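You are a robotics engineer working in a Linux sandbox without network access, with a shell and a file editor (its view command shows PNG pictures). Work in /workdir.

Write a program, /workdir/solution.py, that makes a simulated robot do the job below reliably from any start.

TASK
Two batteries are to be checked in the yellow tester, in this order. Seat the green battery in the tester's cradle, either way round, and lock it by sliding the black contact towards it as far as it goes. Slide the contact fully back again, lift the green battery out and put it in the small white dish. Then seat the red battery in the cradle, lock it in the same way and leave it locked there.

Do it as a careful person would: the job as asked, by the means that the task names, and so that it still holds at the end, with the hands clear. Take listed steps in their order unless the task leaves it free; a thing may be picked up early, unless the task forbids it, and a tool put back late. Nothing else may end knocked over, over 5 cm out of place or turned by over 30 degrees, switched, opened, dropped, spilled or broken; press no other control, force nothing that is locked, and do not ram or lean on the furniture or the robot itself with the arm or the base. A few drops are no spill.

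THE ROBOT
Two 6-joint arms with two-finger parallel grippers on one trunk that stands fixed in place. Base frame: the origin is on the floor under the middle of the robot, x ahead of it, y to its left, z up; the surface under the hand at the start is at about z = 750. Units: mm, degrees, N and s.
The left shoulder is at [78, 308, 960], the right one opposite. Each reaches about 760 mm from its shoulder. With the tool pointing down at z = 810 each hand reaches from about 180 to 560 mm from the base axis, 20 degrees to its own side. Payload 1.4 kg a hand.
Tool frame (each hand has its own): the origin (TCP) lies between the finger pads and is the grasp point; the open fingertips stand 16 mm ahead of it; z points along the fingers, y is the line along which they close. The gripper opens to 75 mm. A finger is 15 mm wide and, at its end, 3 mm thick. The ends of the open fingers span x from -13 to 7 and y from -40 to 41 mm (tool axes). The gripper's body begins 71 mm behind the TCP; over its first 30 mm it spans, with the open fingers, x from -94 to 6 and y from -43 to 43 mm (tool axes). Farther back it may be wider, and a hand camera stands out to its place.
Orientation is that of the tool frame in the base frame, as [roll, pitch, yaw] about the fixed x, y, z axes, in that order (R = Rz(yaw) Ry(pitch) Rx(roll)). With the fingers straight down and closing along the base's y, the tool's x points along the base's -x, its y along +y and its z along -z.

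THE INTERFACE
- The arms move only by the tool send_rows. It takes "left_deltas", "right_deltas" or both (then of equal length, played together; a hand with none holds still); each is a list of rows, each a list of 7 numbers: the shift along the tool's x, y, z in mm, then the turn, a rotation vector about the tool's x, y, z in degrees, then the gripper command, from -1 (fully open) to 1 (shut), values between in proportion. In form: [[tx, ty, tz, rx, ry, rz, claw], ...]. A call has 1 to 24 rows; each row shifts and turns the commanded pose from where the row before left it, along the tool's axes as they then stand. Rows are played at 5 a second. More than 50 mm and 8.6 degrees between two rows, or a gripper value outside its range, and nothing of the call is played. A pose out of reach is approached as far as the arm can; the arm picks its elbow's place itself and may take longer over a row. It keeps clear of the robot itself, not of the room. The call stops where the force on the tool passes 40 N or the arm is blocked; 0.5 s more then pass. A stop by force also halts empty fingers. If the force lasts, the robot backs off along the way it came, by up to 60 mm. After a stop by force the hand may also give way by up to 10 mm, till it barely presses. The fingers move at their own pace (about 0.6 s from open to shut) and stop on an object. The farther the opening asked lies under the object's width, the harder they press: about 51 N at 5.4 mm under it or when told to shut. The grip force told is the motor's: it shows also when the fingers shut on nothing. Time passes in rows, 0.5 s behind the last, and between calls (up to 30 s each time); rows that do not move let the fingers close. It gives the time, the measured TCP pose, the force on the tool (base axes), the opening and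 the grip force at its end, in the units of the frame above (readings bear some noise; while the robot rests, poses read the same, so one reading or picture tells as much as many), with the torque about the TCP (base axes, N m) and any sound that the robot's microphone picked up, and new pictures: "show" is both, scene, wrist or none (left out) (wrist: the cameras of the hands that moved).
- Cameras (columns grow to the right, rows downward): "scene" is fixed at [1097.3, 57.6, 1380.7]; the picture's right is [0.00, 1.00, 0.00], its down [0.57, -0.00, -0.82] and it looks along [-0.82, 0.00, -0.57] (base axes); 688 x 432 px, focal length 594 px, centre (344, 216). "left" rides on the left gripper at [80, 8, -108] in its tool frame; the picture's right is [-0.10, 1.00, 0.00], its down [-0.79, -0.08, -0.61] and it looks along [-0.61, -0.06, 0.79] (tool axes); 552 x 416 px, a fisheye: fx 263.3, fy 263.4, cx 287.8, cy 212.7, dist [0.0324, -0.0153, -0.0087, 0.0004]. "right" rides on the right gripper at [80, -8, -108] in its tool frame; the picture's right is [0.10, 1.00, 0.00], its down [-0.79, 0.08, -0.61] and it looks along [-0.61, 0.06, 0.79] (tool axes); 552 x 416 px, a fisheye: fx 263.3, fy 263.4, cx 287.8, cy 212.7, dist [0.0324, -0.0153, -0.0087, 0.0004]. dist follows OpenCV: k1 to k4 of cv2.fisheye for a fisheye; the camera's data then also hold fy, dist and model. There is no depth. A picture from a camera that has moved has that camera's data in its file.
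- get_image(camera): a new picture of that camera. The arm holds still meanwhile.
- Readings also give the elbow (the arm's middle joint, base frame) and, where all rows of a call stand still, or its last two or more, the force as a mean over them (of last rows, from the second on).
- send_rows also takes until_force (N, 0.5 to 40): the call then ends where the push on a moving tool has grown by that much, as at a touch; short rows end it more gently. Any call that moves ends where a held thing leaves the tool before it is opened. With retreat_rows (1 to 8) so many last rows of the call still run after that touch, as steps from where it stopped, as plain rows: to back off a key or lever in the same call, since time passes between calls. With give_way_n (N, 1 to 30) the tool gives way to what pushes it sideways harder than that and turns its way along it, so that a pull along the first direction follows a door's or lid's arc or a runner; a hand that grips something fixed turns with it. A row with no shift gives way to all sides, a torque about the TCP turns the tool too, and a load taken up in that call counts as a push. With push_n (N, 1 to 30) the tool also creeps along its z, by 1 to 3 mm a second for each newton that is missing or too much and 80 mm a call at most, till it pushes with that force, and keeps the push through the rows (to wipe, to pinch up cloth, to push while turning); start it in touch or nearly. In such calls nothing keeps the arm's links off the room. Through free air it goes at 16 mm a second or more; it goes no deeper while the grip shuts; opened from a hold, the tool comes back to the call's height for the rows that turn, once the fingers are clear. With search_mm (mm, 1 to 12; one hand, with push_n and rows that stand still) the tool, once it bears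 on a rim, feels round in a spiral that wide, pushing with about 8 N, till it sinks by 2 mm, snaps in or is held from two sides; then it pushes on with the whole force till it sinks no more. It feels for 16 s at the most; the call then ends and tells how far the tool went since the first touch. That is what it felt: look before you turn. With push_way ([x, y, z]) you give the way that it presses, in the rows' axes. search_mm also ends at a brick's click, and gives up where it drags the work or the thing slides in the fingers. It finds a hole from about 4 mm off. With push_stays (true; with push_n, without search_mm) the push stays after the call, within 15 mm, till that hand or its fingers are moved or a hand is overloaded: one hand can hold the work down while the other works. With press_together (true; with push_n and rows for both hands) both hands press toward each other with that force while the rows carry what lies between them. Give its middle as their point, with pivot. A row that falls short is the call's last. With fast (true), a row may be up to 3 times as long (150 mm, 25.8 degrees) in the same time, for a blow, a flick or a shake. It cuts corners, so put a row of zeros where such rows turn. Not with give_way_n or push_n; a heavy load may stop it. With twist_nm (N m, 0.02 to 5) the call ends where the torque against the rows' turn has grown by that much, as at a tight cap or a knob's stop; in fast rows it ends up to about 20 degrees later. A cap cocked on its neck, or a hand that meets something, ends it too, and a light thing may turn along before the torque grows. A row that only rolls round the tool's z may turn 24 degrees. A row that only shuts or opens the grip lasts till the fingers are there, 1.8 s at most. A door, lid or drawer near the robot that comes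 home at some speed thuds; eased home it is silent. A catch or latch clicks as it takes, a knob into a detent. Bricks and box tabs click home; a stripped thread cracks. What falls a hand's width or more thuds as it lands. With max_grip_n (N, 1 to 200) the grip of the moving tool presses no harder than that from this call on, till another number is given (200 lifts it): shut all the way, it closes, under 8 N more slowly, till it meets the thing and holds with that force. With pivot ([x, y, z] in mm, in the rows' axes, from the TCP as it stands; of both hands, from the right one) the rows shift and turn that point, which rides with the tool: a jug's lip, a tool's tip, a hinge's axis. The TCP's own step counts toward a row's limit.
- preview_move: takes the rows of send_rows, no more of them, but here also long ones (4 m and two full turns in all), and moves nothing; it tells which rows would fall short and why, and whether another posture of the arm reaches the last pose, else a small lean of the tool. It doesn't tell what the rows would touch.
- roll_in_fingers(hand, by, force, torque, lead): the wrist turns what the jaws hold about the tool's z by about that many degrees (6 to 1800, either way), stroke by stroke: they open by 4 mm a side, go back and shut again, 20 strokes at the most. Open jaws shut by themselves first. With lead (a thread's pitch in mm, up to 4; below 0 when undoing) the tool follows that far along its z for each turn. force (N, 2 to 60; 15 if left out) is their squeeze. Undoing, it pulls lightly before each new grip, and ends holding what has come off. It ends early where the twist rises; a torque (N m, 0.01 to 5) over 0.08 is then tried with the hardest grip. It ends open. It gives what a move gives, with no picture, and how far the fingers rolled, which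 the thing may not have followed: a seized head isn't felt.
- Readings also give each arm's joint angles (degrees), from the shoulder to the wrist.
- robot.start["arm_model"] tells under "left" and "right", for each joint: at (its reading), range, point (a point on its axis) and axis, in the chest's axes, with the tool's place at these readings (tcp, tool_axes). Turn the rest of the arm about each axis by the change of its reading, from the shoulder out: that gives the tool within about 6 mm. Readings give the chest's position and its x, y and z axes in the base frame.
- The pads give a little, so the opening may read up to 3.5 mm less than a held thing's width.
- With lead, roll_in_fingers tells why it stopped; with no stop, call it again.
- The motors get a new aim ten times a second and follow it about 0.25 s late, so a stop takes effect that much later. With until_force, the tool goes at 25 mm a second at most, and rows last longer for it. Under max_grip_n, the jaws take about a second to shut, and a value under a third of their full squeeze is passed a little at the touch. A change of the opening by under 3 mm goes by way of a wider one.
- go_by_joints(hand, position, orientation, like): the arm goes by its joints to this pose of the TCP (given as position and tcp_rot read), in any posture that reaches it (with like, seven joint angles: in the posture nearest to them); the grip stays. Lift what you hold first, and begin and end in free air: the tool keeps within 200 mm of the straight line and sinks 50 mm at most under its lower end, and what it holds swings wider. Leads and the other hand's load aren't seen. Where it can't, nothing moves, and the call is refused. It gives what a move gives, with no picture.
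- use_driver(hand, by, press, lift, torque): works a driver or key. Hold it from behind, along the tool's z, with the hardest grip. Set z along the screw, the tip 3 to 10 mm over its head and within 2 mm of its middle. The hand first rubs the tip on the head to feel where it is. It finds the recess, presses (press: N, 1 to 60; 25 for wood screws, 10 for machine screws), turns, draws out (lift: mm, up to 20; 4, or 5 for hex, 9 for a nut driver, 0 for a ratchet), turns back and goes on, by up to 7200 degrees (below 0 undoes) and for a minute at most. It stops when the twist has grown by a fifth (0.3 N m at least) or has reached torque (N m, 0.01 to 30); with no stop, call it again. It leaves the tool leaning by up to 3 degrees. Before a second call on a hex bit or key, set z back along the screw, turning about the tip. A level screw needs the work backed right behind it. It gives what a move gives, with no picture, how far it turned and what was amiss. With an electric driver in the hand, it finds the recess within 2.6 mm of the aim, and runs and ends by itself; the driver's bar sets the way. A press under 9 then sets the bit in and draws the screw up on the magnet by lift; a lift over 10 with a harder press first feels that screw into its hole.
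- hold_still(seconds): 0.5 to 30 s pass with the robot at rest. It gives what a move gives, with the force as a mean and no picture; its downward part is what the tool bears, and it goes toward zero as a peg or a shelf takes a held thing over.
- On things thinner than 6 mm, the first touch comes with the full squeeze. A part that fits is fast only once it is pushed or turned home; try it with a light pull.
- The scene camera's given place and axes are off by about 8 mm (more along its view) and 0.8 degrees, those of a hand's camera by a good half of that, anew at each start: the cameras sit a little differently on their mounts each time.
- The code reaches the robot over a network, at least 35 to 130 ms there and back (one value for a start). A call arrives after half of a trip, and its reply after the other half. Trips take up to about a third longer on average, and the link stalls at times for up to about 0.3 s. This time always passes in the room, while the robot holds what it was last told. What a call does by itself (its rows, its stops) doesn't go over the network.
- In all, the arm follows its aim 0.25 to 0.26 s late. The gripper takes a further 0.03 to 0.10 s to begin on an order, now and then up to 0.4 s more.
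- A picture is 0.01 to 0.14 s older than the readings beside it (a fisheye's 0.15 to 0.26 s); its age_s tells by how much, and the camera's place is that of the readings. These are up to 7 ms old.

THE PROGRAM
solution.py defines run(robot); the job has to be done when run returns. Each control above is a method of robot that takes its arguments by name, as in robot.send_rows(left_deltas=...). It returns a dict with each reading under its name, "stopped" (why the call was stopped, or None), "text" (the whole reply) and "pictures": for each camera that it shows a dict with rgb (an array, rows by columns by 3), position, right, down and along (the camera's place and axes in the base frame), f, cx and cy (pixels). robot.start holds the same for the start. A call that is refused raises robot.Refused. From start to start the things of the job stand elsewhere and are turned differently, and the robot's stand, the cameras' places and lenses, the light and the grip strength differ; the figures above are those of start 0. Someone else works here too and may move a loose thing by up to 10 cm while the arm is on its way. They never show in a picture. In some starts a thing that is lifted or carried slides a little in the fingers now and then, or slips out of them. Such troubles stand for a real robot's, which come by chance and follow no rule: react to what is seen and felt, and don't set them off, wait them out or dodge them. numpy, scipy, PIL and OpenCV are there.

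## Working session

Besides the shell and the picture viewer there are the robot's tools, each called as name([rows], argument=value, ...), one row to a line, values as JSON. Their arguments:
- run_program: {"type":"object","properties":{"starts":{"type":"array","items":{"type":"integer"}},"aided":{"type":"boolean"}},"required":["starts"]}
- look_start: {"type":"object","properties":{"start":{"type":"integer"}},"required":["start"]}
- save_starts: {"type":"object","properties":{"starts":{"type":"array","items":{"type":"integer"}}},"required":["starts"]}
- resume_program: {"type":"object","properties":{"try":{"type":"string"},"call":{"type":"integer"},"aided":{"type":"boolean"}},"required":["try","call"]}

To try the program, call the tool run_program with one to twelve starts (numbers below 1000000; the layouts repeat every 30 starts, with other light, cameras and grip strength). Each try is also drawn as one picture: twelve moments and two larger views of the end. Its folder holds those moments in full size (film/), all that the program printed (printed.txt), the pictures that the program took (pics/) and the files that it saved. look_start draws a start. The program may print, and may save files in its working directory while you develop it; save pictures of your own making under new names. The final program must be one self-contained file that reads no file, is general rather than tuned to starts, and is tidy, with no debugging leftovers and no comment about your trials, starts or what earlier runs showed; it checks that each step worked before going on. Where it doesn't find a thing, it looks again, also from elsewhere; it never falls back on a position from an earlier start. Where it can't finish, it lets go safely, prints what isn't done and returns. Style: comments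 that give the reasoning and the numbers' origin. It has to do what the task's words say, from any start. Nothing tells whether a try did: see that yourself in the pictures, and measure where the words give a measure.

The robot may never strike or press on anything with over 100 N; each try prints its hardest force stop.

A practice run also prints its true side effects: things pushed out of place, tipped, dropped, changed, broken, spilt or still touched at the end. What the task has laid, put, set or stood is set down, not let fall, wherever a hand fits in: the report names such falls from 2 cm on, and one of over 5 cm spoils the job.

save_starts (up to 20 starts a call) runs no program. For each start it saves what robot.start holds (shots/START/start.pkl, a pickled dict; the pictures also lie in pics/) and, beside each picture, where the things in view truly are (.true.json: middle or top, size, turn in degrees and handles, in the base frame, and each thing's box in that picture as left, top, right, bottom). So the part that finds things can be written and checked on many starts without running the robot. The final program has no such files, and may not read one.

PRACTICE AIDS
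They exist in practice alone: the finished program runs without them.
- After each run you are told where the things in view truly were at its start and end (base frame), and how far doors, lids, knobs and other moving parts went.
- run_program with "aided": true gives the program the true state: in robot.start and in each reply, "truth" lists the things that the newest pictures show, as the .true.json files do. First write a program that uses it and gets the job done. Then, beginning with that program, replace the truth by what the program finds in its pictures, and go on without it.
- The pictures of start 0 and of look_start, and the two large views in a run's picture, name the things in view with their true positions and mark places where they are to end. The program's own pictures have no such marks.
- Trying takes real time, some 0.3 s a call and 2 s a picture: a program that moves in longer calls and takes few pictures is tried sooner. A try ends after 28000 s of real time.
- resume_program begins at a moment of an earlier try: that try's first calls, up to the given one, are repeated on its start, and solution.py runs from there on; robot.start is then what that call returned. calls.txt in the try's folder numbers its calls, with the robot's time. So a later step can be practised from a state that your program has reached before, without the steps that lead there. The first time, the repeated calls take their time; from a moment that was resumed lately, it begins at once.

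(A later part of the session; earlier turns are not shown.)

run_program(starts=[15,16,18,19,20,21,23,24,26,27,28,29], aided=true)

```text
start 15: the program ran to its end; ended at 199 s after 150 calls; force stops 0; side effects: none; picture: runs/010_start15/film.png
truly, at the start (base frame, mm): aa battery middle [477.0, 162.0, 757.0], turned -19.0 degrees; tester cradle top [471.0, 53.0, 764.0], turned -90.0 degrees; contact slider middle [471.0, 14.0, 775.0], slid to 0.0 (shut 0.0, open 16.0); white weighing dish middle [519.0, -203.0, 757.0], turned 1.0 degrees; aa battery middle [450.0, -52.0, 757.0], turned -11.0 degrees; cell tester middle [485.0, 50.0, 765.0], turned -90.0 degrees; front belt selector middle [646.0, 378.0, 802.0], turned to 0.0 degrees (shut -45.0, open 45.0); rear belt selector middle [646.0, 312.0, 802.0], turned to 0.0 degrees (shut -45.0, open 45.0)
truly, at the end (base frame, mm): aa battery middle [522.0, -201.0, 761.0], turned -93.0 degrees; tester cradle top [474.0, 53.0, 764.0], turned -91.0 degrees; contact slider middle [473.0, 31.0, 775.0], slid to 16.0 (shut 0.0, open 16.0); white weighing dish middle [519.0, -203.0, 757.0], turned 1.0 degrees; aa battery middle [472.0, 61.0, 771.0], turned 89.0 degrees; front belt selector middle [646.0, 378.0, 802.0], turned to 0.0 degrees (shut -45.0, open 45.0); rear belt selector middle [646.0, 312.0, 802.0], turned to 0.0 degrees (shut -45.0, open 45.0); speed dial middle [646.0, 246.0, 802.0], turned to 90.0 degrees (shut 0.0, open 180.0); speed table note middle [669.0, 479.0, 751.0], its own corners [[617.0, 529.0, 750.0], [617.0, 429.0, 750.0], [722.0, 429.0, 750.0], [722.0, 529.0, 750.0]], 100% lying open; power switch middle [709.0, 390.0, 796.0], turned to 11.0 degrees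 (shut -11.0, open 11.0); mode dial middle [646.0, 181.0, 802.0], turned to 0.0 degrees (shut 0.0, open 60.0); cell tester middle [488.0, 50.0, 765.0], turned -91.0 degrees
truly, parts that move: contact slider slides from 0 (shut) to 16 (open) mm: 0 at the start, 0 to 16.1 on the way, 16 at the end; front belt selector turns from -45 (shut) to 45 (open) degrees: 0 at the start, 0 to 0 on the way, 0 at the end; rear belt selector turns from -45 (shut) to 45 (open) degrees: 0 at the start, 0 to 0 on the way, 0 at the end; mode dial turns from 0 (shut) to 60 (open) degrees: 0 at the start, 0 to 0 on the way, 0 at the end; speed dial turns from 0 (shut) to 180 (open) degrees: 90 at the start, 90 to 90 on the way, 90 at the end; emergency stop button slides from 0 (shut) to 6 (open) mm: 0 at the start, 0 to 0 on the way, 0 at the end; reset button slides from 0 (shut) to 3 (open) mm: -0 at the start, -0 to -0 on the way, -0 at the end; jog button slides from 0 (shut) to 3 (open) mm: -0 at the start, -0 to -0 on the way, -0 at the end
[37] seat and lock the green battery: cannot see the tester
[150] Done.

start 16: the program ran to its end; ended at 185 s after 142 calls; force stops 0; side effects: none; picture: runs/010_start16/film.png
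truly, at the start (base frame, mm): aa battery middle [448.0, 171.0, 757.0], turned 59.0 degrees; tester cradle top [471.0, 3.0, 764.0], turned -90.0 degrees; contact slider middle [471.0, -36.0, 775.0], slid to 0.0 (shut 0.0, open 16.0); white weighing dish middle [546.0, -286.0, 757.0], turned 60.0 degrees; aa battery middle [389.0, -105.0, 757.0], turned -104.0 degrees; cell tester middle [485.0, 0.0, 765.0], turned -90.0 degrees; front belt selector middle [646.0, 328.0, 802.0], turned to 0.0 degrees (shut -45.0, open 45.0); green-spot cap middle [661.0, -39.0, 821.0], turned -40.0 degrees; rear belt selector middle [646.0, 262.0, 802.0], turned to 0.0 degrees (shut -45.0, open 45.0); speed table note middle [669.0, 429.0, 751.0], its own corners [[617.0, 479.0, 750.0], [617.0, 379.0, 750.0], [722.0, 379.0, 750.0], [722.0, 479.0, 750.0]], 100% lying open; green-topped cylinder middle [661.0, -39.0, 789.0], turned -40.0 degrees; blue-spot cap middle [661.0, 33.0, 821.0], turned -90.0 degrees
truly, at the end (base frame, mm): aa battery middle [548.0, -292.0, 761.0], turned -119.0 degrees; tester cradle top [470.0, 3.0, 764.0], turned -91.0 degrees; contact slider middle [469.0, -20.0, 775.0], slid to 16.0 (shut 0.0, open 16.0); white weighing dish middle [546.0, -286.0, 757.0], turned 60.0 degrees; aa battery middle [468.0, 11.0, 771.0], turned -91.0 degrees; front belt selector middle [646.0, 328.0, 802.0], turned to 0.0 degrees (shut -45.0, open 45.0); rear belt selector middle [646.0, 262.0, 802.0], turned to 0.0 degrees (shut -45.0, open 45.0); speed table note middle [669.0, 429.0, 751.0], its own corners [[617.0, 479.0, 750.0], [617.0, 379.0, 750.0], [722.0, 379.0, 750.0], [722.0, 479.0, 750.0]], 100% lying open; speed dial middle [646.0, 196.0, 802.0], turned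 to 90.0 degrees (shut 0.0, open 180.0); power switch middle [709.0, 340.0, 796.0], turned to 11.0 degrees (shut -11.0, open 11.0); reject bin middle [695.0, -285.0, 775.0], turned -90.0 degrees
truly, parts that move: contact slider slides from 0 (shut) to 16 (open) mm: 0 at the start, 0 to 16 on the way, 16 at the end; front belt selector turns from -45 (shut) to 45 (open) degrees: 0 at the start, 0 to 0 on the way, 0 at the end; rear belt selector turns from -45 (shut) to 45 (open) degrees: 0 at the start, 0 to 0 on the way, 0 at the end; mode dial turns from 0 (shut) to 60 (open) degrees: 0 at the start, 0 to 0 on the way, 0 at the end; speed dial turns from 0 (shut) to 180 (open) degrees: 90 at the start, 90 to 90 on the way, 90 at the end; emergency stop button slides from 0 (shut) to 6 (open) mm: 0 at the start, 0 to 0 on the way, 0 at the end; reset button slides from 0 (shut) to 3 (open) mm: -0 at the start, -0 to -0 on the way, -0 at the end; jog button slides from 0 (shut) to 3 (open) mm: -0 at the start, -0 to -0 on the way, -0 at the end
[142] Done.

start 18: the program ran to its end; ended at 164 s after 135 calls; force stops 0; side effects: none; picture: runs/010_start18/film.png
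truly, at the start (base frame, mm): aa battery middle [431.0, 167.0, 757.0], turned 153.0 degrees; tester cradle top [371.0, 53.0, 764.0], turned -90.0 degrees; contact slider middle [371.0, 14.0, 775.0], slid to 0.0 (shut 0.0, open 16.0); white weighing dish middle [442.0, -193.0, 757.0], turned -74.0 degrees; aa battery middle [281.0, -61.0, 757.0], turned -88.0 degrees; cell tester middle [385.0, 50.0, 765.0], turned -90.0 degrees; mode dial middle [546.0, 181.0, 802.0], turned to 0.0 degrees (shut 0.0, open 60.0); speed dial middle [546.0, 246.0, 802.0], turned to 90.0 degrees (shut 0.0, open 180.0); blue-spot cap middle [561.0, 83.0, 821.0], turned -90.0 degrees; rear belt selector middle [546.0, 312.0, 802.0], turned to 0.0 degrees (shut -45.0, open 45.0); emergency stop button middle [608.0, 179.0, 819.0], slid to 0.0 (shut 0.0, open 6.0); blue-topped cylinder middle [561.0, 83.0, 789.0], turned -90.0 degrees; reset button middle [609.0, 230.0, 794.0], slid to -0.0 (shut 0.0, open 3.0); green-spot cap middle [561.0, 11.0, 821.0], turned -40.0 degrees; front belt selector middle [546.0, 378.0, 802.0], turned to 0.0 degrees (shut -45.0, open 45.0); jog button middle [609.0, 265.0, 794.0], slid to -0.0 (shut 0.0, open 3.0)
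truly, at the end (base frame, mm): aa battery middle [442.0, -193.0, 761.0], turned 60.0 degrees; tester cradle top [371.0, 53.0, 764.0], turned -91.0 degrees; contact slider middle [371.0, 31.0, 775.0], slid to 16.0 (shut 0.0, open 16.0); white weighing dish middle [442.0, -193.0, 757.0], turned -74.0 degrees; aa battery middle [372.0, 61.0, 771.0], turned -91.0 degrees; front belt selector middle [546.0, 378.0, 802.0], turned to 0.0 degrees (shut -45.0, open 45.0); rear belt selector middle [546.0, 312.0, 802.0], turned to 0.0 degrees (shut -45.0, open 45.0); speed table note middle [569.0, 479.0, 751.0], its own corners [[517.0, 529.0, 750.0], [517.0, 429.0, 750.0], [622.0, 429.0, 750.0], [622.0, 529.0, 750.0]], 100% lying open; speed dial middle [546.0, 246.0, 802.0], turned to 90.0 degrees (shut 0.0, open 180.0); power switch middle [609.0, 390.0, 796.0], turned to 11.0 degrees (shut -11.0, open 11.0); mode dial middle [546.0, 181.0, 802.0], turned to 0.0 degrees (shut 0.0, open 60.0); jog button middle [609.0, 265.0, 794.0], slid to -0.0 (shut 0.0, open 3.0); reject bin middle [595.0, -235.0, 775.0], turned -90.0 degrees; reset button middle [609.0, 230.0, 794.0], slid to -0.0 (shut 0.0, open 3.0); front drive wheel middle [641.0, 584.0, 801.0], turned to 0.0 degrees (shut 0.0, open 360.0); emergency stop button middle [608.0, 179.0, 819.0], slid to 0.0 (shut 0.0, open 6.0)
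truly, parts that move: contact slider slides from 0 (shut) to 16 (open) mm: 0 at the start, 0 to 16.1 on the way, 16 at the end; mode dial turns from 0 (shut) to 60 (open) degrees: 0 at the start, 0 to 0 on the way, 0 at the end; speed dial turns from 0 (shut) to 180 (open) degrees: 90 at the start, 90 to 90 on the way, 90 at the end; rear belt selector turns from -45 (shut) to 45 (open) degrees: 0 at the start, 0 to 0 on the way, 0 at the end; emergency stop button slides from 0 (shut) to 6 (open) mm: 0 at the start, 0 to 0 on the way, 0 at the end; reset button slides from 0 (shut) to 3 (open) mm: -0 at the start, -0 to -0 on the way, -0 at the end; front belt selector turns from -45 (shut) to 45 (open) degrees: 0 at the start, 0 to 0 on the way, 0 at the end; jog button slides from 0 (shut) to 3 (open) mm: -0 at the start, -0 to -0 on the way, -0 at the end
[135] Done.

start 19: the program ran to its end; ended at 185 s after 142 calls; force stops 0; side effects: none; picture: runs/010_start19/film.png
truly, at the start (base frame, mm): aa battery middle [422.0, 107.0, 757.0], turned -95.0 degrees; tester cradle top [371.0, 3.0, 764.0], turned -90.0 degrees; contact slider middle [371.0, -36.0, 775.0], slid to 0.0 (shut 0.0, open 16.0); white weighing dish middle [413.0, -255.0, 757.0], turned -168.0 degrees; aa battery middle [367.0, -163.0, 757.0], turned -19.0 degrees; cell tester middle [385.0, 0.0, 765.0], turned -90.0 degrees; mode dial middle [546.0, 131.0, 802.0], turned to 0.0 degrees (shut 0.0, open 60.0); blue-spot cap middle [561.0, 33.0, 821.0], turned -90.0 degrees; green-spot cap middle [561.0, -39.0, 821.0], turned -40.0 degrees; speed dial middle [546.0, 196.0, 802.0], turned to 90.0 degrees (shut 0.0, open 180.0); blue-topped cylinder middle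 [561.0, 33.0, 789.0], turned -90.0 degrees; green-topped cylinder middle [561.0, -39.0, 789.0], turned -40.0 degrees; pass bin middle [595.0, -155.0, 775.0], turned -90.0 degrees; rear belt selector middle [546.0, 262.0, 802.0], turned to 0.0 degrees (shut -45.0, open 45.0); emergency stop button middle [608.0, 129.0, 819.0], slid to 0.0 (shut 0.0, open 6.0); reject bin middle [595.0, -285.0, 775.0], turned -90.0 degrees
truly, at the end (base frame, mm): aa battery middle [414.0, -254.0, 761.0], turned 57.0 degrees; tester cradle top [371.0, 3.0, 764.0], turned -91.0 degrees; contact slider middle [371.0, -19.0, 775.0], slid to 16.0 (shut 0.0, open 16.0); white weighing dish middle [413.0, -255.0, 757.0], turned -168.0 degrees; aa battery middle [373.0, 11.0, 771.0], turned 89.0 degrees; front belt selector middle [546.0, 328.0, 802.0], turned to 0.0 degrees (shut -45.0, open 45.0); rear belt selector middle [546.0, 262.0, 802.0], turned to 0.0 degrees (shut -45.0, open 45.0); speed table note middle [569.0, 429.0, 751.0], its own corners [[517.0, 479.0, 750.0], [517.0, 379.0, 750.0], [622.0, 379.0, 750.0], [622.0, 479.0, 750.0]], 100% lying open; power switch middle [609.0, 340.0, 796.0], turned to 11.0 degrees (shut -11.0, open 11.0); speed dial middle [546.0, 196.0, 802.0], turned to 90.0 degrees (shut 0.0, open 180.0); reject bin middle [595.0, -285.0, 775.0], turned -90.0 degrees; front drive wheel middle [641.0, 534.0, 801.0], turned to 0.0 degrees (shut 0.0, open 360.0); jog button middle [609.0, 215.0, 794.0], slid to -0.0 (shut 0.0, open 3.0); mode dial middle [546.0, 131.0, 802.0], turned to 0.0 degrees (shut 0.0, open 60.0); reset button middle [609.0, 180.0, 794.0], slid to -0.0 (shut 0.0, open 3.0); pass bin middle [595.0, -155.0, 775.0], turned -90.0 degrees
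truly, parts that move: contact slider slides from 0 (shut) to 16 (open) mm: 0 at the start, 0 to 16.1 on the way, 16 at the end; mode dial turns from 0 (shut) to 60 (open) degrees: 0 at the start, 0 to 0 on the way, 0 at the end; speed dial turns from 0 (shut) to 180 (open) degrees: 90 at the start, 90 to 90 on the way, 90 at the end; rear belt selector turns from -45 (shut) to 45 (open) degrees: 0 at the start, 0 to 0 on the way, 0 at the end; emergency stop button slides from 0 (shut) to 6 (open) mm: 0 at the start, 0 to 0 on the way, 0 at the end; reset button slides from 0 (shut) to 3 (open) mm: -0 at the start, -0 to -0 on the way, -0 at the end; front belt selector turns from -45 (shut) to 45 (open) degrees: 0 at the start, 0 to 0 on the way, 0 at the end; power switch turns from -11 (shut) to 11 (open) degrees: 11 at the start, 11 to 11 on the way, 11 at the end
[142] Done.

start 20: the program ran to its end; ended at 174 s after 100 calls; force stops 0; side effects: none; picture: runs/010_start20/film.png
truly, at the start (base frame, mm): aa battery middle [499.0, 208.0, 757.0], turned -168.0 degrees; tester cradle top [421.0, 53.0, 764.0], turned -90.0 degrees; contact slider middle [421.0, 14.0, 775.0], slid to 0.0 (shut 0.0, open 16.0); white weighing dish middle [492.0, -225.0, 757.0], turned 164.0 degrees; aa battery middle [415.0, -81.0, 757.0], turned 1.0 degrees; cell tester middle [435.0, 50.0, 765.0], turned -90.0 degrees; front belt selector middle [596.0, 378.0, 802.0], turned to 0.0 degrees (shut -45.0, open 45.0); green-spot cap middle [611.0, 11.0, 821.0], turned -40.0 degrees; reject bin middle [645.0, -235.0, 775.0], turned -90.0 degrees; pass bin middle [645.0, -105.0, 775.0], turned -90.0 degrees; speed table note middle [619.0, 479.0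, 751.0], its own corners [[567.0, 529.0, 750.0], [567.0, 429.0, 750.0], [672.0, 429.0, 750.0], [672.0, 529.0, 750.0]], 100% lying open; green-topped cylinder middle [611.0, 11.0, 789.0], turned -40.0 degrees; rear belt selector middle [596.0, 312.0, 802.0], turned to 0.0 degrees (shut -45.0, open 45.0); blue-spot cap middle [611.0, 83.0, 821.0], turned -90.0 degrees; power switch middle [659.0, 390.0, 796.0], turned to 11.0 degrees (shut -11.0, open 11.0); orange-spot cap middle [679.0, 11.0, 821.0], turned 60.0 degrees
truly, at the end (base frame, mm): aa battery middle [546.0, 285.0, 757.0], turned 103.0 degrees; tester cradle top [421.0, 53.0, 764.0], turned -90.0 degrees; contact slider middle [421.0, 14.0, 775.0], slid to 0.0 (shut 0.0, open 16.0); white weighing dish middle [492.0, -225.0, 757.0], turned 164.0 degrees; aa battery middle [415.0, -81.0, 757.0], turned 1.0 degrees; front belt selector middle [596.0, 378.0, 802.0], turned to 0.0 degrees (shut -45.0, open 45.0); rear belt selector middle [596.0, 312.0, 802.0], turned to 0.0 degrees (shut -45.0, open 45.0); speed dial middle [596.0, 246.0, 802.0], turned to 90.0 degrees (shut 0.0, open 180.0); speed table note middle [619.0, 479.0, 751.0], its own corners [[567.0, 529.0, 750.0], [567.0, 429.0, 750.0], [672.0, 429.0, 750.0], [672.0, 529.0, 750.0]], 100% lying open; power switch middle [659.0, 390.0, 796.0], turned to 11.0 degrees (shut -11.0, open 11.0); mode dial middle [596.0, 181.0, 802.0], turned to 0.0 degrees (shut 0.0, open 60.0); jog button middle [659.0, 265.0, 794.0], slid to -0.0 (shut 0.0, open 3.0); cell tester middle [435.0, 50.0, 765.0], turned -90.0 degrees; reject bin middle [645.0, -235.0, 775.0], turned -90.0 degrees; reset button middle [659.0, 230.0, 794.0], slid to -0.0 (shut 0.0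, open 3.0); front drive wheel middle [691.0, 584.0, 801.0], turned to 0.0 degrees (shut 0.0, open 360.0)
truly, parts that move: contact slider slides from 0 (shut) to 16 (open) mm: 0 at the start, 0 to 0 on the way, 0 at the end; front belt selector turns from -45 (shut) to 45 (open) degrees: 0 at the start, 0 to 0 on the way, 0 at the end; rear belt selector turns from -45 (shut) to 45 (open) degrees: 0 at the start, 0 to 0 on the way, 0 at the end; power switch turns from -11 (shut) to 11 (open) degrees: 11 at the start, 11 to 11 on the way, 11 at the end; front drive wheel turns from 0 (shut) to 360 (open) degrees: 0 at the start, 0 to 0 on the way, 0 at the end; speed dial turns from 0 (shut) to 180 (open) degrees: 90 at the start, 90 to 90 on the way, 90 at the end; jog button slides from 0 (shut) to 3 (open) mm: -0 at the start, -0 to -0 on the way, -0 at the end; mode dial turns from 0 (shut) to 60 (open) degrees: 0 at the start, 0 to 0 on the way, 0 at the end
[9] seat and lock the green battery: the green battery is not between the fingers
[23] seat and lock the green battery: the fingers are held up above the battery's middle
[35] seat and lock the green battery: the fingers are held up above the battery's middle
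[47] seat and lock the green battery: the fingers are held up above the battery's middle
[59] seat and lock the green battery: the fingers are held up above the battery's middle
[71] seat and lock the green battery: the fingers are held up above the battery's middle
[83] seat and lock the green battery: the fingers are held up above the battery's middle
[95] seat and lock the green battery: the fingers are held up above the battery's middle
[100] Not done: seat and lock the green battery; slide the contact back; put the green battery in the dish; seat and lock the red battery

start 21: the program ran to its end; ended at 177 s after 140 calls; force stops 0; side effects: none; picture: runs/010_start21/film.png
truly, at the start (base frame, mm): aa battery middle [362.0, 142.0, 757.0], turned 155.0 degrees; tester cradle top [371.0, 3.0, 764.0], turned -90.0 degrees; contact slider middle [371.0, -36.0, 775.0], slid to 0.0 (shut 0.0, open 16.0); white weighing dish middle [318.0, -183.0, 757.0], turned -112.0 degrees; aa battery middle [329.0, -265.0, 757.0], turned 15.0 degrees; cell tester middle [385.0, 0.0, 765.0], turned -90.0 degrees; green-spot cap middle [561.0, -39.0, 821.0], turned -40.0 degrees; pass bin middle [595.0, -155.0, 775.0], turned -90.0 degrees; green-topped cylinder middle [561.0, -39.0, 789.0], turned -40.0 degrees; reject bin middle [595.0, -285.0, 775.0], turned -90.0 degrees; front belt selector middle [546.0, 328.0, 802.0], turned to 0.0 degrees (shut -45.0, open 45.0); blue-spot cap middle [561.0, 33.0, 821.0], turned -90.0 degrees; orange-spot cap middle [629.0, -39.0, 821.0], turned 60.0 degrees; rear belt selector middle [546.0, 262.0, 802.0], turned to 0.0 degrees (shut -45.0, open 45.0); blue-topped cylinder middle [561.0, 33.0, 789.0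], turned -90.0 degrees; orange-topped cylinder middle [629.0, -39.0, 789.0], turned 60.0 degrees
truly, at the end (base frame, mm): aa battery middle [316.0, -184.0, 761.0], turned 74.0 degrees; tester cradle top [371.0, 3.0, 764.0], turned -90.0 degrees; contact slider middle [371.0, -20.0, 775.0], slid to 16.0 (shut 0.0, open 16.0); white weighing dish middle [318.0, -183.0, 757.0], turned -112.0 degrees; aa battery middle [369.0, 11.0, 771.0], turned 90.0 degrees; front belt selector middle [546.0, 328.0, 802.0], turned to 0.0 degrees (shut -45.0, open 45.0); rear belt selector middle [546.0, 262.0, 802.0], turned to 0.0 degrees (shut -45.0, open 45.0); speed table note middle [569.0, 429.0, 751.0], its own corners [[517.0, 479.0, 750.0], [517.0, 379.0, 750.0], [622.0, 379.0, 750.0], [622.0, 479.0, 750.0]], 100% lying open; power switch middle [609.0, 340.0, 796.0], turned to 11.0 degrees (shut -11.0, open 11.0); speed dial middle [546.0, 196.0, 802.0], turned to 90.0 degrees (shut 0.0, open 180.0); reject bin middle [595.0, -285.0, 775.0], turned -90.0 degrees; front drive wheel middle [641.0, 534.0, 801.0], turned to 0.0 degrees (shut 0.0, open 360.0); jog button middle [609.0, 215.0, 794.0], slid to -0.0 (shut 0.0, open 3.0); mode dial middle [546.0, 131.0, 802.0], turned to 0.0 degrees (shut 0.0, open 60.0); reset button middle [609.0, 180.0, 794.0], slid to -0.0 (shut 0.0, open 3.0); pass bin middle [595.0, -155.0, 775.0], turned -90.0 degrees
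truly, parts that move: contact slider slides from 0 (shut) to 16 (open) mm: 0 at the start, 0 to 16.1 on the way, 16 at the end; front belt selector turns from -45 (shut) to 45 (open) degrees: 0 at the start, 0 to 0 on the way, 0 at the end; rear belt selector turns from -45 (shut) to 45 (open) degrees: 0 at the start, 0 to 0 on the way, 0 at the end; power switch turns from -11 (shut) to 11 (open) degrees: 11 at the start, 11 to 11 on the way, 11 at the end; speed dial turns from 0 (shut) to 180 (open) degrees: 90 at the start, 90 to 90 on the way, 90 at the end; front drive wheel turns from 0 (shut) to 360 (open) degrees: 0 at the start, 0 to 0 on the way, 0 at the end; jog button slides from 0 (shut) to 3 (open) mm: -0 at the start, -0 to -0 on the way, -0 at the end; mode dial turns from 0 (shut) to 60 (open) degrees: 0 at the start, 0 to 0 on the way, 0 at the end
[140] Done.

start 23: the program ran to its end; ended at 179 s after 140 calls; force stops 0; side effects: none; picture: runs/010_start23/film.png
truly, at the start (base frame, mm): aa battery middle [365.0, 242.0, 757.0], turned 81.0 degrees; tester cradle top [371.0, 3.0, 764.0], turned -90.0 degrees; contact slider middle [371.0, -36.0, 775.0], slid to 0.0 (shut 0.0, open 16.0); white weighing dish middle [419.0, -227.0, 757.0], turned -131.0 degrees; aa battery middle [302.0, -173.0, 757.0], turned -1.0 degrees; cell tester middle [385.0, 0.0, 765.0], turned -90.0 degrees; mode dial middle [546.0, 131.0, 802.0], turned to 0.0 degrees (shut 0.0, open 60.0); blue-spot cap middle [561.0, 33.0, 821.0], turned -90.0 degrees; green-spot cap middle [561.0, -39.0, 821.0], turned -40.0 degrees; speed dial middle [546.0, 196.0, 802.0], turned to 90.0 degrees (shut 0.0, open 180.0); blue-topped cylinder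 middle [561.0, 33.0, 789.0], turned -90.0 degrees; green-topped cylinder middle [561.0, -39.0, 789.0], turned -40.0 degrees; pass bin middle [595.0, -155.0, 775.0], turned -90.0 degrees; emergency stop button middle [608.0, 129.0, 819.0], slid to 0.0 (shut 0.0, open 6.0); rear belt selector middle [546.0, 262.0, 802.0], turned to 0.0 degrees (shut -45.0, open 45.0); reject bin middle [595.0, -285.0, 775.0], turned -90.0 degrees
truly, at the end (base frame, mm): aa battery middle [418.0, -227.0, 761.0], turned -128.0 degrees; tester cradle top [370.0, 2.0, 764.0], turned -91.0 degrees; contact slider middle [370.0, -20.0, 775.0], slid to 16.0 (shut 0.0, open 16.0); white weighing dish middle [419.0, -227.0, 757.0], turned -131.0 degrees; aa battery middle [368.0, 10.0, 771.0], turned 89.0 degrees; front belt selector middle [546.0, 328.0, 802.0], turned to 0.0 degrees (shut -45.0, open 45.0); rear belt selector middle [546.0, 262.0, 802.0], turned to 0.0 degrees (shut -45.0, open 45.0); speed table note middle [569.0, 429.0, 751.0], its own corners [[517.0, 479.0, 750.0], [517.0, 379.0, 750.0], [622.0, 379.0, 750.0], [622.0, 479.0, 750.0]], 100% lying open; power switch middle [609.0, 340.0, 796.0], turned to 11.0 degrees (shut -11.0, open 11.0); speed dial middle [546.0, 196.0, 802.0], turned to 90.0 degrees (shut 0.0, open 180.0); reject bin middle [595.0, -285.0, 775.0], turned -90.0 degrees; front drive wheel middle [641.0, 534.0, 801.0], turned to 0.0 degrees (shut 0.0, open 360.0); jog button middle [609.0, 215.0, 794.0], slid to -0.0 (shut 0.0, open 3.0); mode dial middle [546.0, 131.0, 802.0], turned to 0.0 degrees (shut 0.0, open 60.0); reset button middle [609.0, 180.0, 794.0], slid to -0.0 (shut 0.0, open 3.0); pass bin middle [595.0, -155.0, 775.0], turned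 -90.0 degrees
truly, parts that move: contact slider slides from 0 (shut) to 16 (open) mm: 0 at the start, 0 to 16.1 on the way, 16 at the end; mode dial turns from 0 (shut) to 60 (open) degrees: 0 at the start, 0 to 0 on the way, 0 at the end; speed dial turns from 0 (shut) to 180 (open) degrees: 90 at the start, 90 to 90 on the way, 90 at the end; emergency stop button slides from 0 (shut) to 6 (open) mm: 0 at the start, 0 to 0 on the way, 0 at the end; rear belt selector turns from -45 (shut) to 45 (open) degrees: 0 at the start, 0 to 0 on the way, 0 at the end; reset button slides from 0 (shut) to 3 (open) mm: -0 at the start, -0 to -0 on the way, -0 at the end; front belt selector turns from -45 (shut) to 45 (open) degrees: 0 at the start, 0 to 0 on the way, 0 at the end; jog button slides from 0 (shut) to 3 (open) mm: -0 at the start, -0 to -0 on the way, -0 at the end
[140] Done.

start 24: the program ran to its end; ended at 188 s after 144 calls; force stops 0; side effects: none; picture: runs/010_start24/film.png
truly, at the start (base frame, mm): aa battery middle [474.0, 241.0, 757.0], turned -155.0 degrees; tester cradle top [421.0, 53.0, 764.0], turned -90.0 degrees; contact slider middle [421.0, 14.0, 775.0], slid to 0.0 (shut 0.0, open 16.0); white weighing dish middle [486.0, -216.0, 757.0], turned 94.0 degrees; aa battery middle [322.0, -104.0, 757.0], turned 69.0 degrees; cell tester middle [435.0, 50.0, 765.0], turned -90.0 degrees; mode dial middle [596.0, 181.0, 802.0], turned to 0.0 degrees (shut 0.0, open 60.0); blue-spot cap middle [611.0, 83.0, 821.0], turned -90.0 degrees; speed dial middle [596.0, 246.0, 802.0], turned to 90.0 degrees (shut 0.0, open 180.0); green-spot cap middle [611.0, 11.0, 821.0], turned -40.0 degrees; blue-topped cylinder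 middle [611.0, 83.0, 789.0], turned -90.0 degrees; rear belt selector middle [596.0, 312.0, 802.0], turned to 0.0 degrees (shut -45.0, open 45.0); emergency stop button middle [658.0, 179.0, 819.0], slid to 0.0 (shut 0.0, open 6.0); green-topped cylinder middle [611.0, 11.0, 789.0], turned -40.0 degrees; yellow-spot cap middle [679.0, 83.0, 821.0], turned 10.0 degrees; reset button middle [659.0, 230.0, 794.0], slid to -0.0 (shut 0.0, open 3.0)
truly, at the end (base frame, mm): aa battery middle [487.0, -217.0, 761.0], turned 52.0 degrees; tester cradle top [421.0, 53.0, 764.0], turned -90.0 degrees; contact slider middle [421.0, 31.0, 775.0], slid to 16.0 (shut 0.0, open 16.0); white weighing dish middle [486.0, -216.0, 757.0], turned 95.0 degrees; aa battery middle [422.0, 61.0, 771.0], turned 90.0 degrees; front belt selector middle [596.0, 378.0, 802.0], turned to 0.0 degrees (shut -45.0, open 45.0); rear belt selector middle [596.0, 312.0, 802.0], turned to 0.0 degrees (shut -45.0, open 45.0); speed dial middle [596.0, 246.0, 802.0], turned to 90.0 degrees (shut 0.0, open 180.0); speed table note middle [619.0, 479.0, 751.0], its own corners [[567.0, 529.0, 750.0], [567.0, 429.0, 750.0], [672.0, 429.0, 750.0], [672.0, 529.0, 750.0]], 100% lying open; power switch middle [659.0, 390.0, 796.0], turned to 11.0 degrees (shut -11.0, open 11.0); mode dial middle [596.0, 181.0, 802.0], turned to 0.0 degrees (shut 0.0, open 60.0); jog button middle [659.0, 265.0, 794.0], slid to -0.0 (shut 0.0, open 3.0); reject bin middle [645.0, -235.0, 775.0], turned -90.0 degrees; cell tester middle [435.0, 50.0, 765.0], turned -90.0 degrees; reset button middle [659.0, 230.0, 794.0], slid to -0.0 (shut 0.0, open 3.0); front drive wheel middle [691.0, 584.0, 801.0], turned to 0.0 degrees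 (shut 0.0, open 360.0)
truly, parts that move: contact slider slides from 0 (shut) to 16 (open) mm: 0 at the start, 0 to 16.1 on the way, 16 at the end; mode dial turns from 0 (shut) to 60 (open) degrees: 0 at the start, 0 to 0 on the way, 0 at the end; speed dial turns from 0 (shut) to 180 (open) degrees: 90 at the start, 90 to 90 on the way, 90 at the end; rear belt selector turns from -45 (shut) to 45 (open) degrees: 0 at the start, 0 to 0 on the way, 0 at the end; emergency stop button slides from 0 (shut) to 6 (open) mm: 0 at the start, 0 to 0 on the way, 0 at the end; reset button slides from 0 (shut) to 3 (open) mm: -0 at the start, -0 to -0 on the way, -0 at the end; front belt selector turns from -45 (shut) to 45 (open) degrees: 0 at the start, 0 to 0 on the way, 0 at the end; power switch turns from -11 (shut) to 11 (open) degrees: 11 at the start, 11 to 11 on the way, 11 at the end
[144] Done.

start 26: the program ran to its end; ended at 185 s after 147 calls; force stops 0; side effects: none; picture: runs/010_start26/film.png
truly, at the start (base frame, mm): aa battery middle [410.0, 265.0, 757.0], turned -127.0 degrees; tester cradle top [421.0, 3.0, 764.0], turned -90.0 degrees; contact slider middle [421.0, -36.0, 775.0], slid to 0.0 (shut 0.0, open 16.0); white weighing dish middle [493.0, -252.0, 757.0], turned -38.0 degrees; aa battery middle [336.0, -99.0, 757.0], turned 99.0 degrees; cell tester middle [435.0, 0.0, 765.0], turned -90.0 degrees; green-spot cap middle [611.0, -39.0, 821.0], turned -40.0 degrees; green-topped cylinder middle [611.0, -39.0, 789.0], turned -40.0 degrees; pass bin middle [645.0, -155.0, 775.0], turned -90.0 degrees; reject bin middle [645.0, -285.0, 775.0], turned -90.0 degrees; blue-spot cap middle [611.0, 33.0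, 821.0], turned -90.0 degrees; front belt selector middle [596.0, 328.0, 802.0], turned to 0.0 degrees (shut -45.0, open 45.0); blue-topped cylinder middle [611.0, 33.0, 789.0], turned -90.0 degrees; orange-spot cap middle [679.0, -39.0, 821.0], turned 60.0 degrees; orange-topped cylinder middle [679.0, -39.0, 789.0], turned 60.0 degrees; grey test piece tray middle [645.0, -3.0, 759.0], turned -90.0 degrees
truly, at the end (base frame, mm): aa battery middle [488.0, -250.0, 761.0], turned 61.0 degrees; tester cradle top [423.0, 3.0, 764.0], turned -90.0 degrees; contact slider middle [423.0, -19.0, 775.0], slid to 16.0 (shut 0.0, open 16.0); white weighing dish middle [493.0, -252.0, 757.0], turned -38.0 degrees; aa battery middle [421.0, 11.0, 771.0], turned 90.0 degrees; front belt selector middle [596.0, 328.0, 802.0], turned to 0.0 degrees (shut -45.0, open 45.0); rear belt selector middle [596.0, 262.0, 802.0], turned to 0.0 degrees (shut -45.0, open 45.0); speed table note middle [619.0, 429.0, 751.0], its own corners [[567.0, 479.0, 750.0], [567.0, 379.0, 750.0], [672.0, 379.0, 750.0], [672.0, 479.0, 750.0]], 100% lying open; speed dial middle [596.0, 196.0, 802.0], turned to 90.0 degrees (shut 0.0, open 180.0); power switch middle [659.0, 340.0, 796.0], turned to 11.0 degrees (shut -11.0, open 11.0); reject bin middle [645.0, -285.0, 775.0], turned -90.0 degrees; front drive wheel middle [691.0, 534.0, 801.0], turned to 0.0 degrees (shut 0.0, open 360.0); mode dial middle [596.0, 131.0, 802.0], turned to 0.0 degrees (shut 0.0, open 60.0); jog button middle [659.0, 215.0, 794.0], slid to -0.0 (shut 0.0, open 3.0); reset button middle [659.0, 180.0, 794.0], slid to -0.0 (shut 0.0, open 3.0)
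truly, parts that move: contact slider slides from 0 (shut) to 16 (open) mm: 0 at the start, 0 to 16.1 on the way, 16 at the end; front belt selector turns from -45 (shut) to 45 (open) degrees: 0 at the start, 0 to 0 on the way, 0 at the end; rear belt selector turns from -45 (shut) to 45 (open) degrees: 0 at the start, 0 to 0 on the way, 0 at the end; power switch turns from -11 (shut) to 11 (open) degrees: 11 at the start, 11 to 11 on the way, 11 at the end; mode dial turns from 0 (shut) to 60 (open) degrees: 0 at the start, 0 to 0 on the way, 0 at the end; speed dial turns from 0 (shut) to 180 (open) degrees: 90 at the start, 90 to 90 on the way, 90 at the end; emergency stop button slides from 0 (shut) to 6 (open) mm: 0 at the start, 0 to 0 on the way, 0 at the end; jog button slides from 0 (shut) to 3 (open) mm: -0 at the start, -0 to -0 on the way, -0 at the end
[147] Done.

start 27: the program ran to its end; ended at 167 s after 135 calls; force stops 0; side effects: none; picture: runs/010_start27/film.png
truly, at the start (base frame, mm): aa battery middle [420.0, 229.0, 757.0], turned 90.0 degrees; tester cradle top [421.0, 3.0, 764.0], turned -90.0 degrees; contact slider middle [421.0, -36.0, 775.0], slid to 0.0 (shut 0.0, open 16.0); white weighing dish middle [481.0, -169.0, 757.0], turned 16.0 degrees; aa battery middle [358.0, -82.0, 757.0], turned -84.0 degrees; cell tester middle [435.0, 0.0, 765.0], turned -90.0 degrees; green-spot cap middle [611.0, -39.0, 821.0], turned -40.0 degrees; green-topped cylinder middle [611.0, -39.0, 789.0], turned -40.0 degrees; pass bin middle [645.0, -155.0, 775.0], turned -90.0 degrees; reject bin middle [645.0, -285.0, 775.0], turned -90.0 degrees; blue-spot cap middle [611.0, 33.0, 821.0], turned -90.0 degrees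; mode dial middle [596.0, 131.0, 802.0], turned to 0.0 degrees (shut 0.0, open 60.0); blue-topped cylinder middle [611.0, 33.0, 789.0], turned -90.0 degrees; orange-spot cap middle [679.0, -39.0, 821.0], turned 60.0 degrees; speed dial middle [596.0, 196.0, 802.0], turned to 90.0 degrees (shut 0.0, open 180.0); orange-topped cylinder middle [679.0, -39.0, 789.0], turned 60.0 degrees
truly, at the end (base frame, mm): aa battery middle [483.0, -170.0, 761.0], turned 58.0 degrees; tester cradle top [422.0, 2.0, 764.0], turned -92.0 degrees; contact slider middle [421.0, -20.0, 775.0], slid to 16.0 (shut 0.0, open 16.0); white weighing dish middle [481.0, -169.0, 757.0], turned 16.0 degrees; aa battery middle [420.0, 11.0, 771.0], turned -92.0 degrees; front belt selector middle [596.0, 328.0, 802.0], turned to 0.0 degrees (shut -45.0, open 45.0); rear belt selector middle [596.0, 262.0, 802.0], turned to 0.0 degrees (shut -45.0, open 45.0); speed table note middle [619.0, 429.0, 751.0], its own corners [[567.0, 479.0, 750.0], [567.0, 379.0, 750.0], [672.0, 379.0, 750.0], [672.0, 479.0, 750.0]], 100% lying open; power switch middle [659.0, 340.0, 796.0], turned to 11.0 degrees (shut -11.0, open 11.0); speed dial middle [596.0, 196.0, 802.0], turned to 90.0 degrees (shut 0.0, open 180.0); reject bin middle [645.0, -285.0, 775.0], turned -90.0 degrees; front drive wheel middle [691.0, 534.0, 801.0], turned to 0.0 degrees (shut 0.0, open 360.0); mode dial middle [596.0, 131.0, 802.0], turned to 0.0 degrees (shut 0.0, open 60.0); jog button middle [659.0, 215.0, 794.0], slid to -0.0 (shut 0.0, open 3.0); reset button middle [659.0, 180.0, 794.0], slid to -0.0 (shut 0.0, open 3.0)
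truly, parts that move: contact slider slides from 0 (shut) to 16 (open) mm: 0 at the start, 0 to 16.1 on the way, 16 at the end; mode dial turns from 0 (shut) to 60 (open) degrees: 0 at the start, 0 to 0 on the way, 0 at the end; speed dial turns from 0 (shut) to 180 (open) degrees: 90 at the start, 90 to 90 on the way, 90 at the end; rear belt selector turns from -45 (shut) to 45 (open) degrees: 0 at the start, 0 to 0 on the way, 0 at the end; emergency stop button slides from 0 (shut) to 6 (open) mm: 0 at the start, 0 to 0 on the way, 0 at the end; front belt selector turns from -45 (shut) to 45 (open) degrees: 0 at the start, 0 to 0 on the way, 0 at the end; jog button slides from 0 (shut) to 3 (open) mm: -0 at the start, -0 to -0 on the way, -0 at the end; power switch turns from -11 (shut) to 11 (open) degrees: 11 at the start, 11 to 11 on the way, 11 at the end
[135] Done.

start 28: the program ran to its end; ended at 155 s after 131 calls; force stops 0; side effects: none; picture: runs/010_start28/film.png
truly, at the start (base frame, mm): aa battery middle [395.0, 69.0, 757.0], turned 87.0 degrees; tester cradle top [421.0, -47.0, 764.0], turned -90.0 degrees; contact slider middle [421.0, -86.0, 775.0], slid to 0.0 (shut 0.0, open 16.0); white weighing dish middle [508.0, -245.0, 757.0], turned 79.0 degrees; aa battery middle [355.0, -306.0, 757.0], turned 98.0 degrees; cell tester middle [435.0, -50.0, 765.0], turned -90.0 degrees; front belt selector middle [596.0, 278.0, 802.0], turned to 0.0 degrees (shut -45.0, open 45.0); green-spot cap middle [611.0, -89.0, 821.0], turned -40.0 degrees; speed table note middle [619.0, 379.0, 751.0], its own corners [[567.0, 429.0, 750.0], [567.0, 329.0, 750.0], [672.0, 329.0, 750.0], [672.0, 429.0, 750.0]], 100%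 lying open; rear belt selector middle [596.0, 212.0, 802.0], turned to 0.0 degrees (shut -45.0, open 45.0); green-topped cylinder middle [611.0, -89.0, 789.0], turned -40.0 degrees; pass bin middle [645.0, -205.0, 775.0], turned -90.0 degrees; blue-spot cap middle [611.0, -17.0, 821.0], turned -90.0 degrees; power switch middle [659.0, 290.0, 796.0], turned to 11.0 degrees (shut -11.0, open 11.0); reject bin middle [645.0, -335.0, 775.0], turned -90.0 degrees; blue-topped cylinder middle [611.0, -17.0, 789.0], turned -90.0 degrees
truly, at the end (base frame, mm): aa battery middle [511.0, -245.0, 761.0], turned 83.0 degrees; tester cradle top [420.0, -47.0, 764.0], turned -91.0 degrees; contact slider middle [420.0, -69.0, 775.0], slid to 16.0 (shut 0.0, open 16.0); white weighing dish middle [508.0, -245.0, 757.0], turned 79.0 degrees; aa battery middle [420.0, -39.0, 771.0], turned 89.0 degrees; front belt selector middle [596.0, 278.0, 802.0], turned to 0.0 degrees (shut -45.0, open 45.0); speed table note middle [619.0, 379.0, 751.0], its own corners [[567.0, 429.0, 750.0], [567.0, 329.0, 750.0], [672.0, 329.0, 750.0], [672.0, 429.0, 750.0]], 100% lying open; rear belt selector middle [596.0, 212.0, 802.0], turned to 0.0 degrees (shut -45.0, open 45.0); reject bin middle [645.0, -335.0, 775.0], turned -90.0 degrees; power switch middle [659.0, 290.0, 796.0], turned to 11.0 degrees (shut -11.0, open 11.0); front drive wheel middle [691.0, 484.0, 801.0], turned to 0.0 degrees (shut 0.0, open 360.0); speed dial middle [596.0, 146.0, 802.0], turned to 90.0 degrees (shut 0.0, open 180.0); sensor lead middle [684.0, 472.0, 759.0]; cell tester middle [434.0, -50.0, 765.0], turned -91.0 degrees; pass bin middle [645.0, -205.0, 775.0], turned -90.0 degrees; pin note middle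 [712.0, 389.0, 750.0], its own corners [[688.0, 430.0, 750.0], [705.0, 342.0, 750.0], [736.0, 348.0, 750.0], [718.0, 436.0, 750.0]], 100% lying open
truly, parts that move: contact slider slides from 0 (shut) to 16 (open) mm: 0 at the start, 0 to 16 on the way, 16 at the end; front belt selector turns from -45 (shut) to 45 (open) degrees: 0 at the start, 0 to 0 on the way, 0 at the end; rear belt selector turns from -45 (shut) to 45 (open) degrees: 0 at the start, 0 to 0 on the way, 0 at the end; power switch turns from -11 (shut) to 11 (open) degrees: 11 at the start, 11 to 11 on the way, 11 at the end; front drive wheel turns from 0 (shut) to 360 (open) degrees: 0 at the start, 0 to 0 on the way, 0 at the end; mode dial turns from 0 (shut) to 60 (open) degrees: 0 at the start, 0 to 0 on the way, 0 at the end; speed dial turns from 0 (shut) to 180 (open) degrees: 90 at the start, 90 to 90 on the way, 90 at the end; emergency stop button slides from 0 (shut) to 6 (open) mm: 0 at the start, 0 to 0 on the way, 0 at the end
[131] Done.

start 29: the program ran to its end; ended at 176 s after 141 calls; force stops 0; side effects: none; picture: runs/010_start29/film.png
truly, at the start (base frame, mm): aa battery middle [469.0, 98.0, 757.0], turned -22.0 degrees; tester cradle top [371.0, 3.0, 764.0], turned -90.0 degrees; contact slider middle [371.0, -36.0, 775.0], slid to 0.0 (shut 0.0, open 16.0); white weighing dish middle [455.0, -150.0, 757.0], turned -90.0 degrees; aa battery middle [371.0, -152.0, 757.0], turned 172.0 degrees; cell tester middle [385.0, 0.0, 765.0], turned -90.0 degrees; front belt selector middle [546.0, 328.0, 802.0], turned to 0.0 degrees (shut -45.0, open 45.0); green-spot cap middle [561.0, -39.0, 821.0], turned -40.0 degrees; green-topped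 cylinder middle [561.0, -39.0, 789.0], turned -40.0 degrees; speed table note middle [569.0, 429.0, 751.0], its own corners [[517.0, 479.0, 750.0], [517.0, 379.0, 750.0], [622.0, 379.0, 750.0], [622.0, 479.0, 750.0]], 100% lying open; blue-spot cap middle [561.0, 33.0, 821.0], turned -90.0 degrees; rear belt selector middle [546.0, 262.0, 802.0], turned to 0.0 degrees (shut -45.0, open 45.0); pass bin middle [595.0, -155.0, 775.0], turned -90.0 degrees; blue-topped cylinder middle [561.0, 33.0, 789.0], turned -90.0 degrees; power switch middle [609.0, 340.0, 796.0], turned to 11.0 degrees (shut -11.0, open 11.0); orange-spot cap middle [629.0, -39.0, 821.0], turned 60.0 degrees
truly, at the end (base frame, mm): aa battery middle [459.0, -151.0, 761.0], turned -93.0 degrees; tester cradle top [372.0, 2.0, 764.0], turned -91.0 degrees; contact slider middle [372.0, -21.0, 775.0], slid to 16.0 (shut 0.0, open 16.0); white weighing dish middle [455.0, -150.0, 757.0], turned -90.0 degrees; aa battery middle [374.0, 10.0, 771.0], turned -91.0 degrees; front belt selector middle [546.0, 328.0, 802.0], turned to 0.0 degrees (shut -45.0, open 45.0); speed table note middle [569.0, 429.0, 751.0], its own corners [[517.0, 479.0, 750.0], [517.0, 379.0, 750.0], [622.0, 379.0, 750.0], [622.0, 479.0, 750.0]], 100% lying open; rear belt selector middle [546.0, 262.0, 802.0], turned to 0.0 degrees (shut -45.0, open 45.0); power switch middle [609.0, 340.0, 796.0], turned to 11.0 degrees (shut -11.0, open 11.0); speed dial middle [546.0, 196.0, 802.0], turned to 90.0 degrees (shut 0.0, open 180.0); reject bin middle [595.0, -285.0, 775.0], turned -90.0 degrees; front drive wheel middle [641.0, 534.0, 801.0], turned to 0.0 degrees (shut 0.0, open 360.0); jog button middle [609.0, 215.0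, 794.0], slid to -0.0 (shut 0.0, open 3.0); mode dial middle [546.0, 131.0, 802.0], turned to 0.0 degrees (shut 0.0, open 60.0); reset button middle [609.0, 180.0, 794.0], slid to -0.0 (shut 0.0, open 3.0); pass bin middle [595.0, -155.0, 775.0], turned -90.0 degrees
truly, parts that move: contact slider slides from 0 (shut) to 16 (open) mm: 0 at the start, 0 to 16.1 on the way, 16 at the end; front belt selector turns from -45 (shut) to 45 (open) degrees: 0 at the start, 0 to 0 on the way, 0 at the end; rear belt selector turns from -45 (shut) to 45 (open) degrees: 0 at the start, 0 to 0 on the way, 0 at the end; power switch turns from -11 (shut) to 11 (open) degrees: 11 at the start, 11 to 11 on the way, 11 at the end; speed dial turns from 0 (shut) to 180 (open) degrees: 90 at the start, 90 to 90 on the way, 90 at the end; front drive wheel turns from 0 (shut) to 360 (open) degrees: 0 at the start, 0 to 0 on the way, 0 at the end; jog button slides from 0 (shut) to 3 (open) mm: -0 at the start, -0 to -0 on the way, -0 at the end; mode dial turns from 0 (shut) to 60 (open) degrees: 0 at the start, 0 to 0 on the way, 0 at the end
[141] Done.
```

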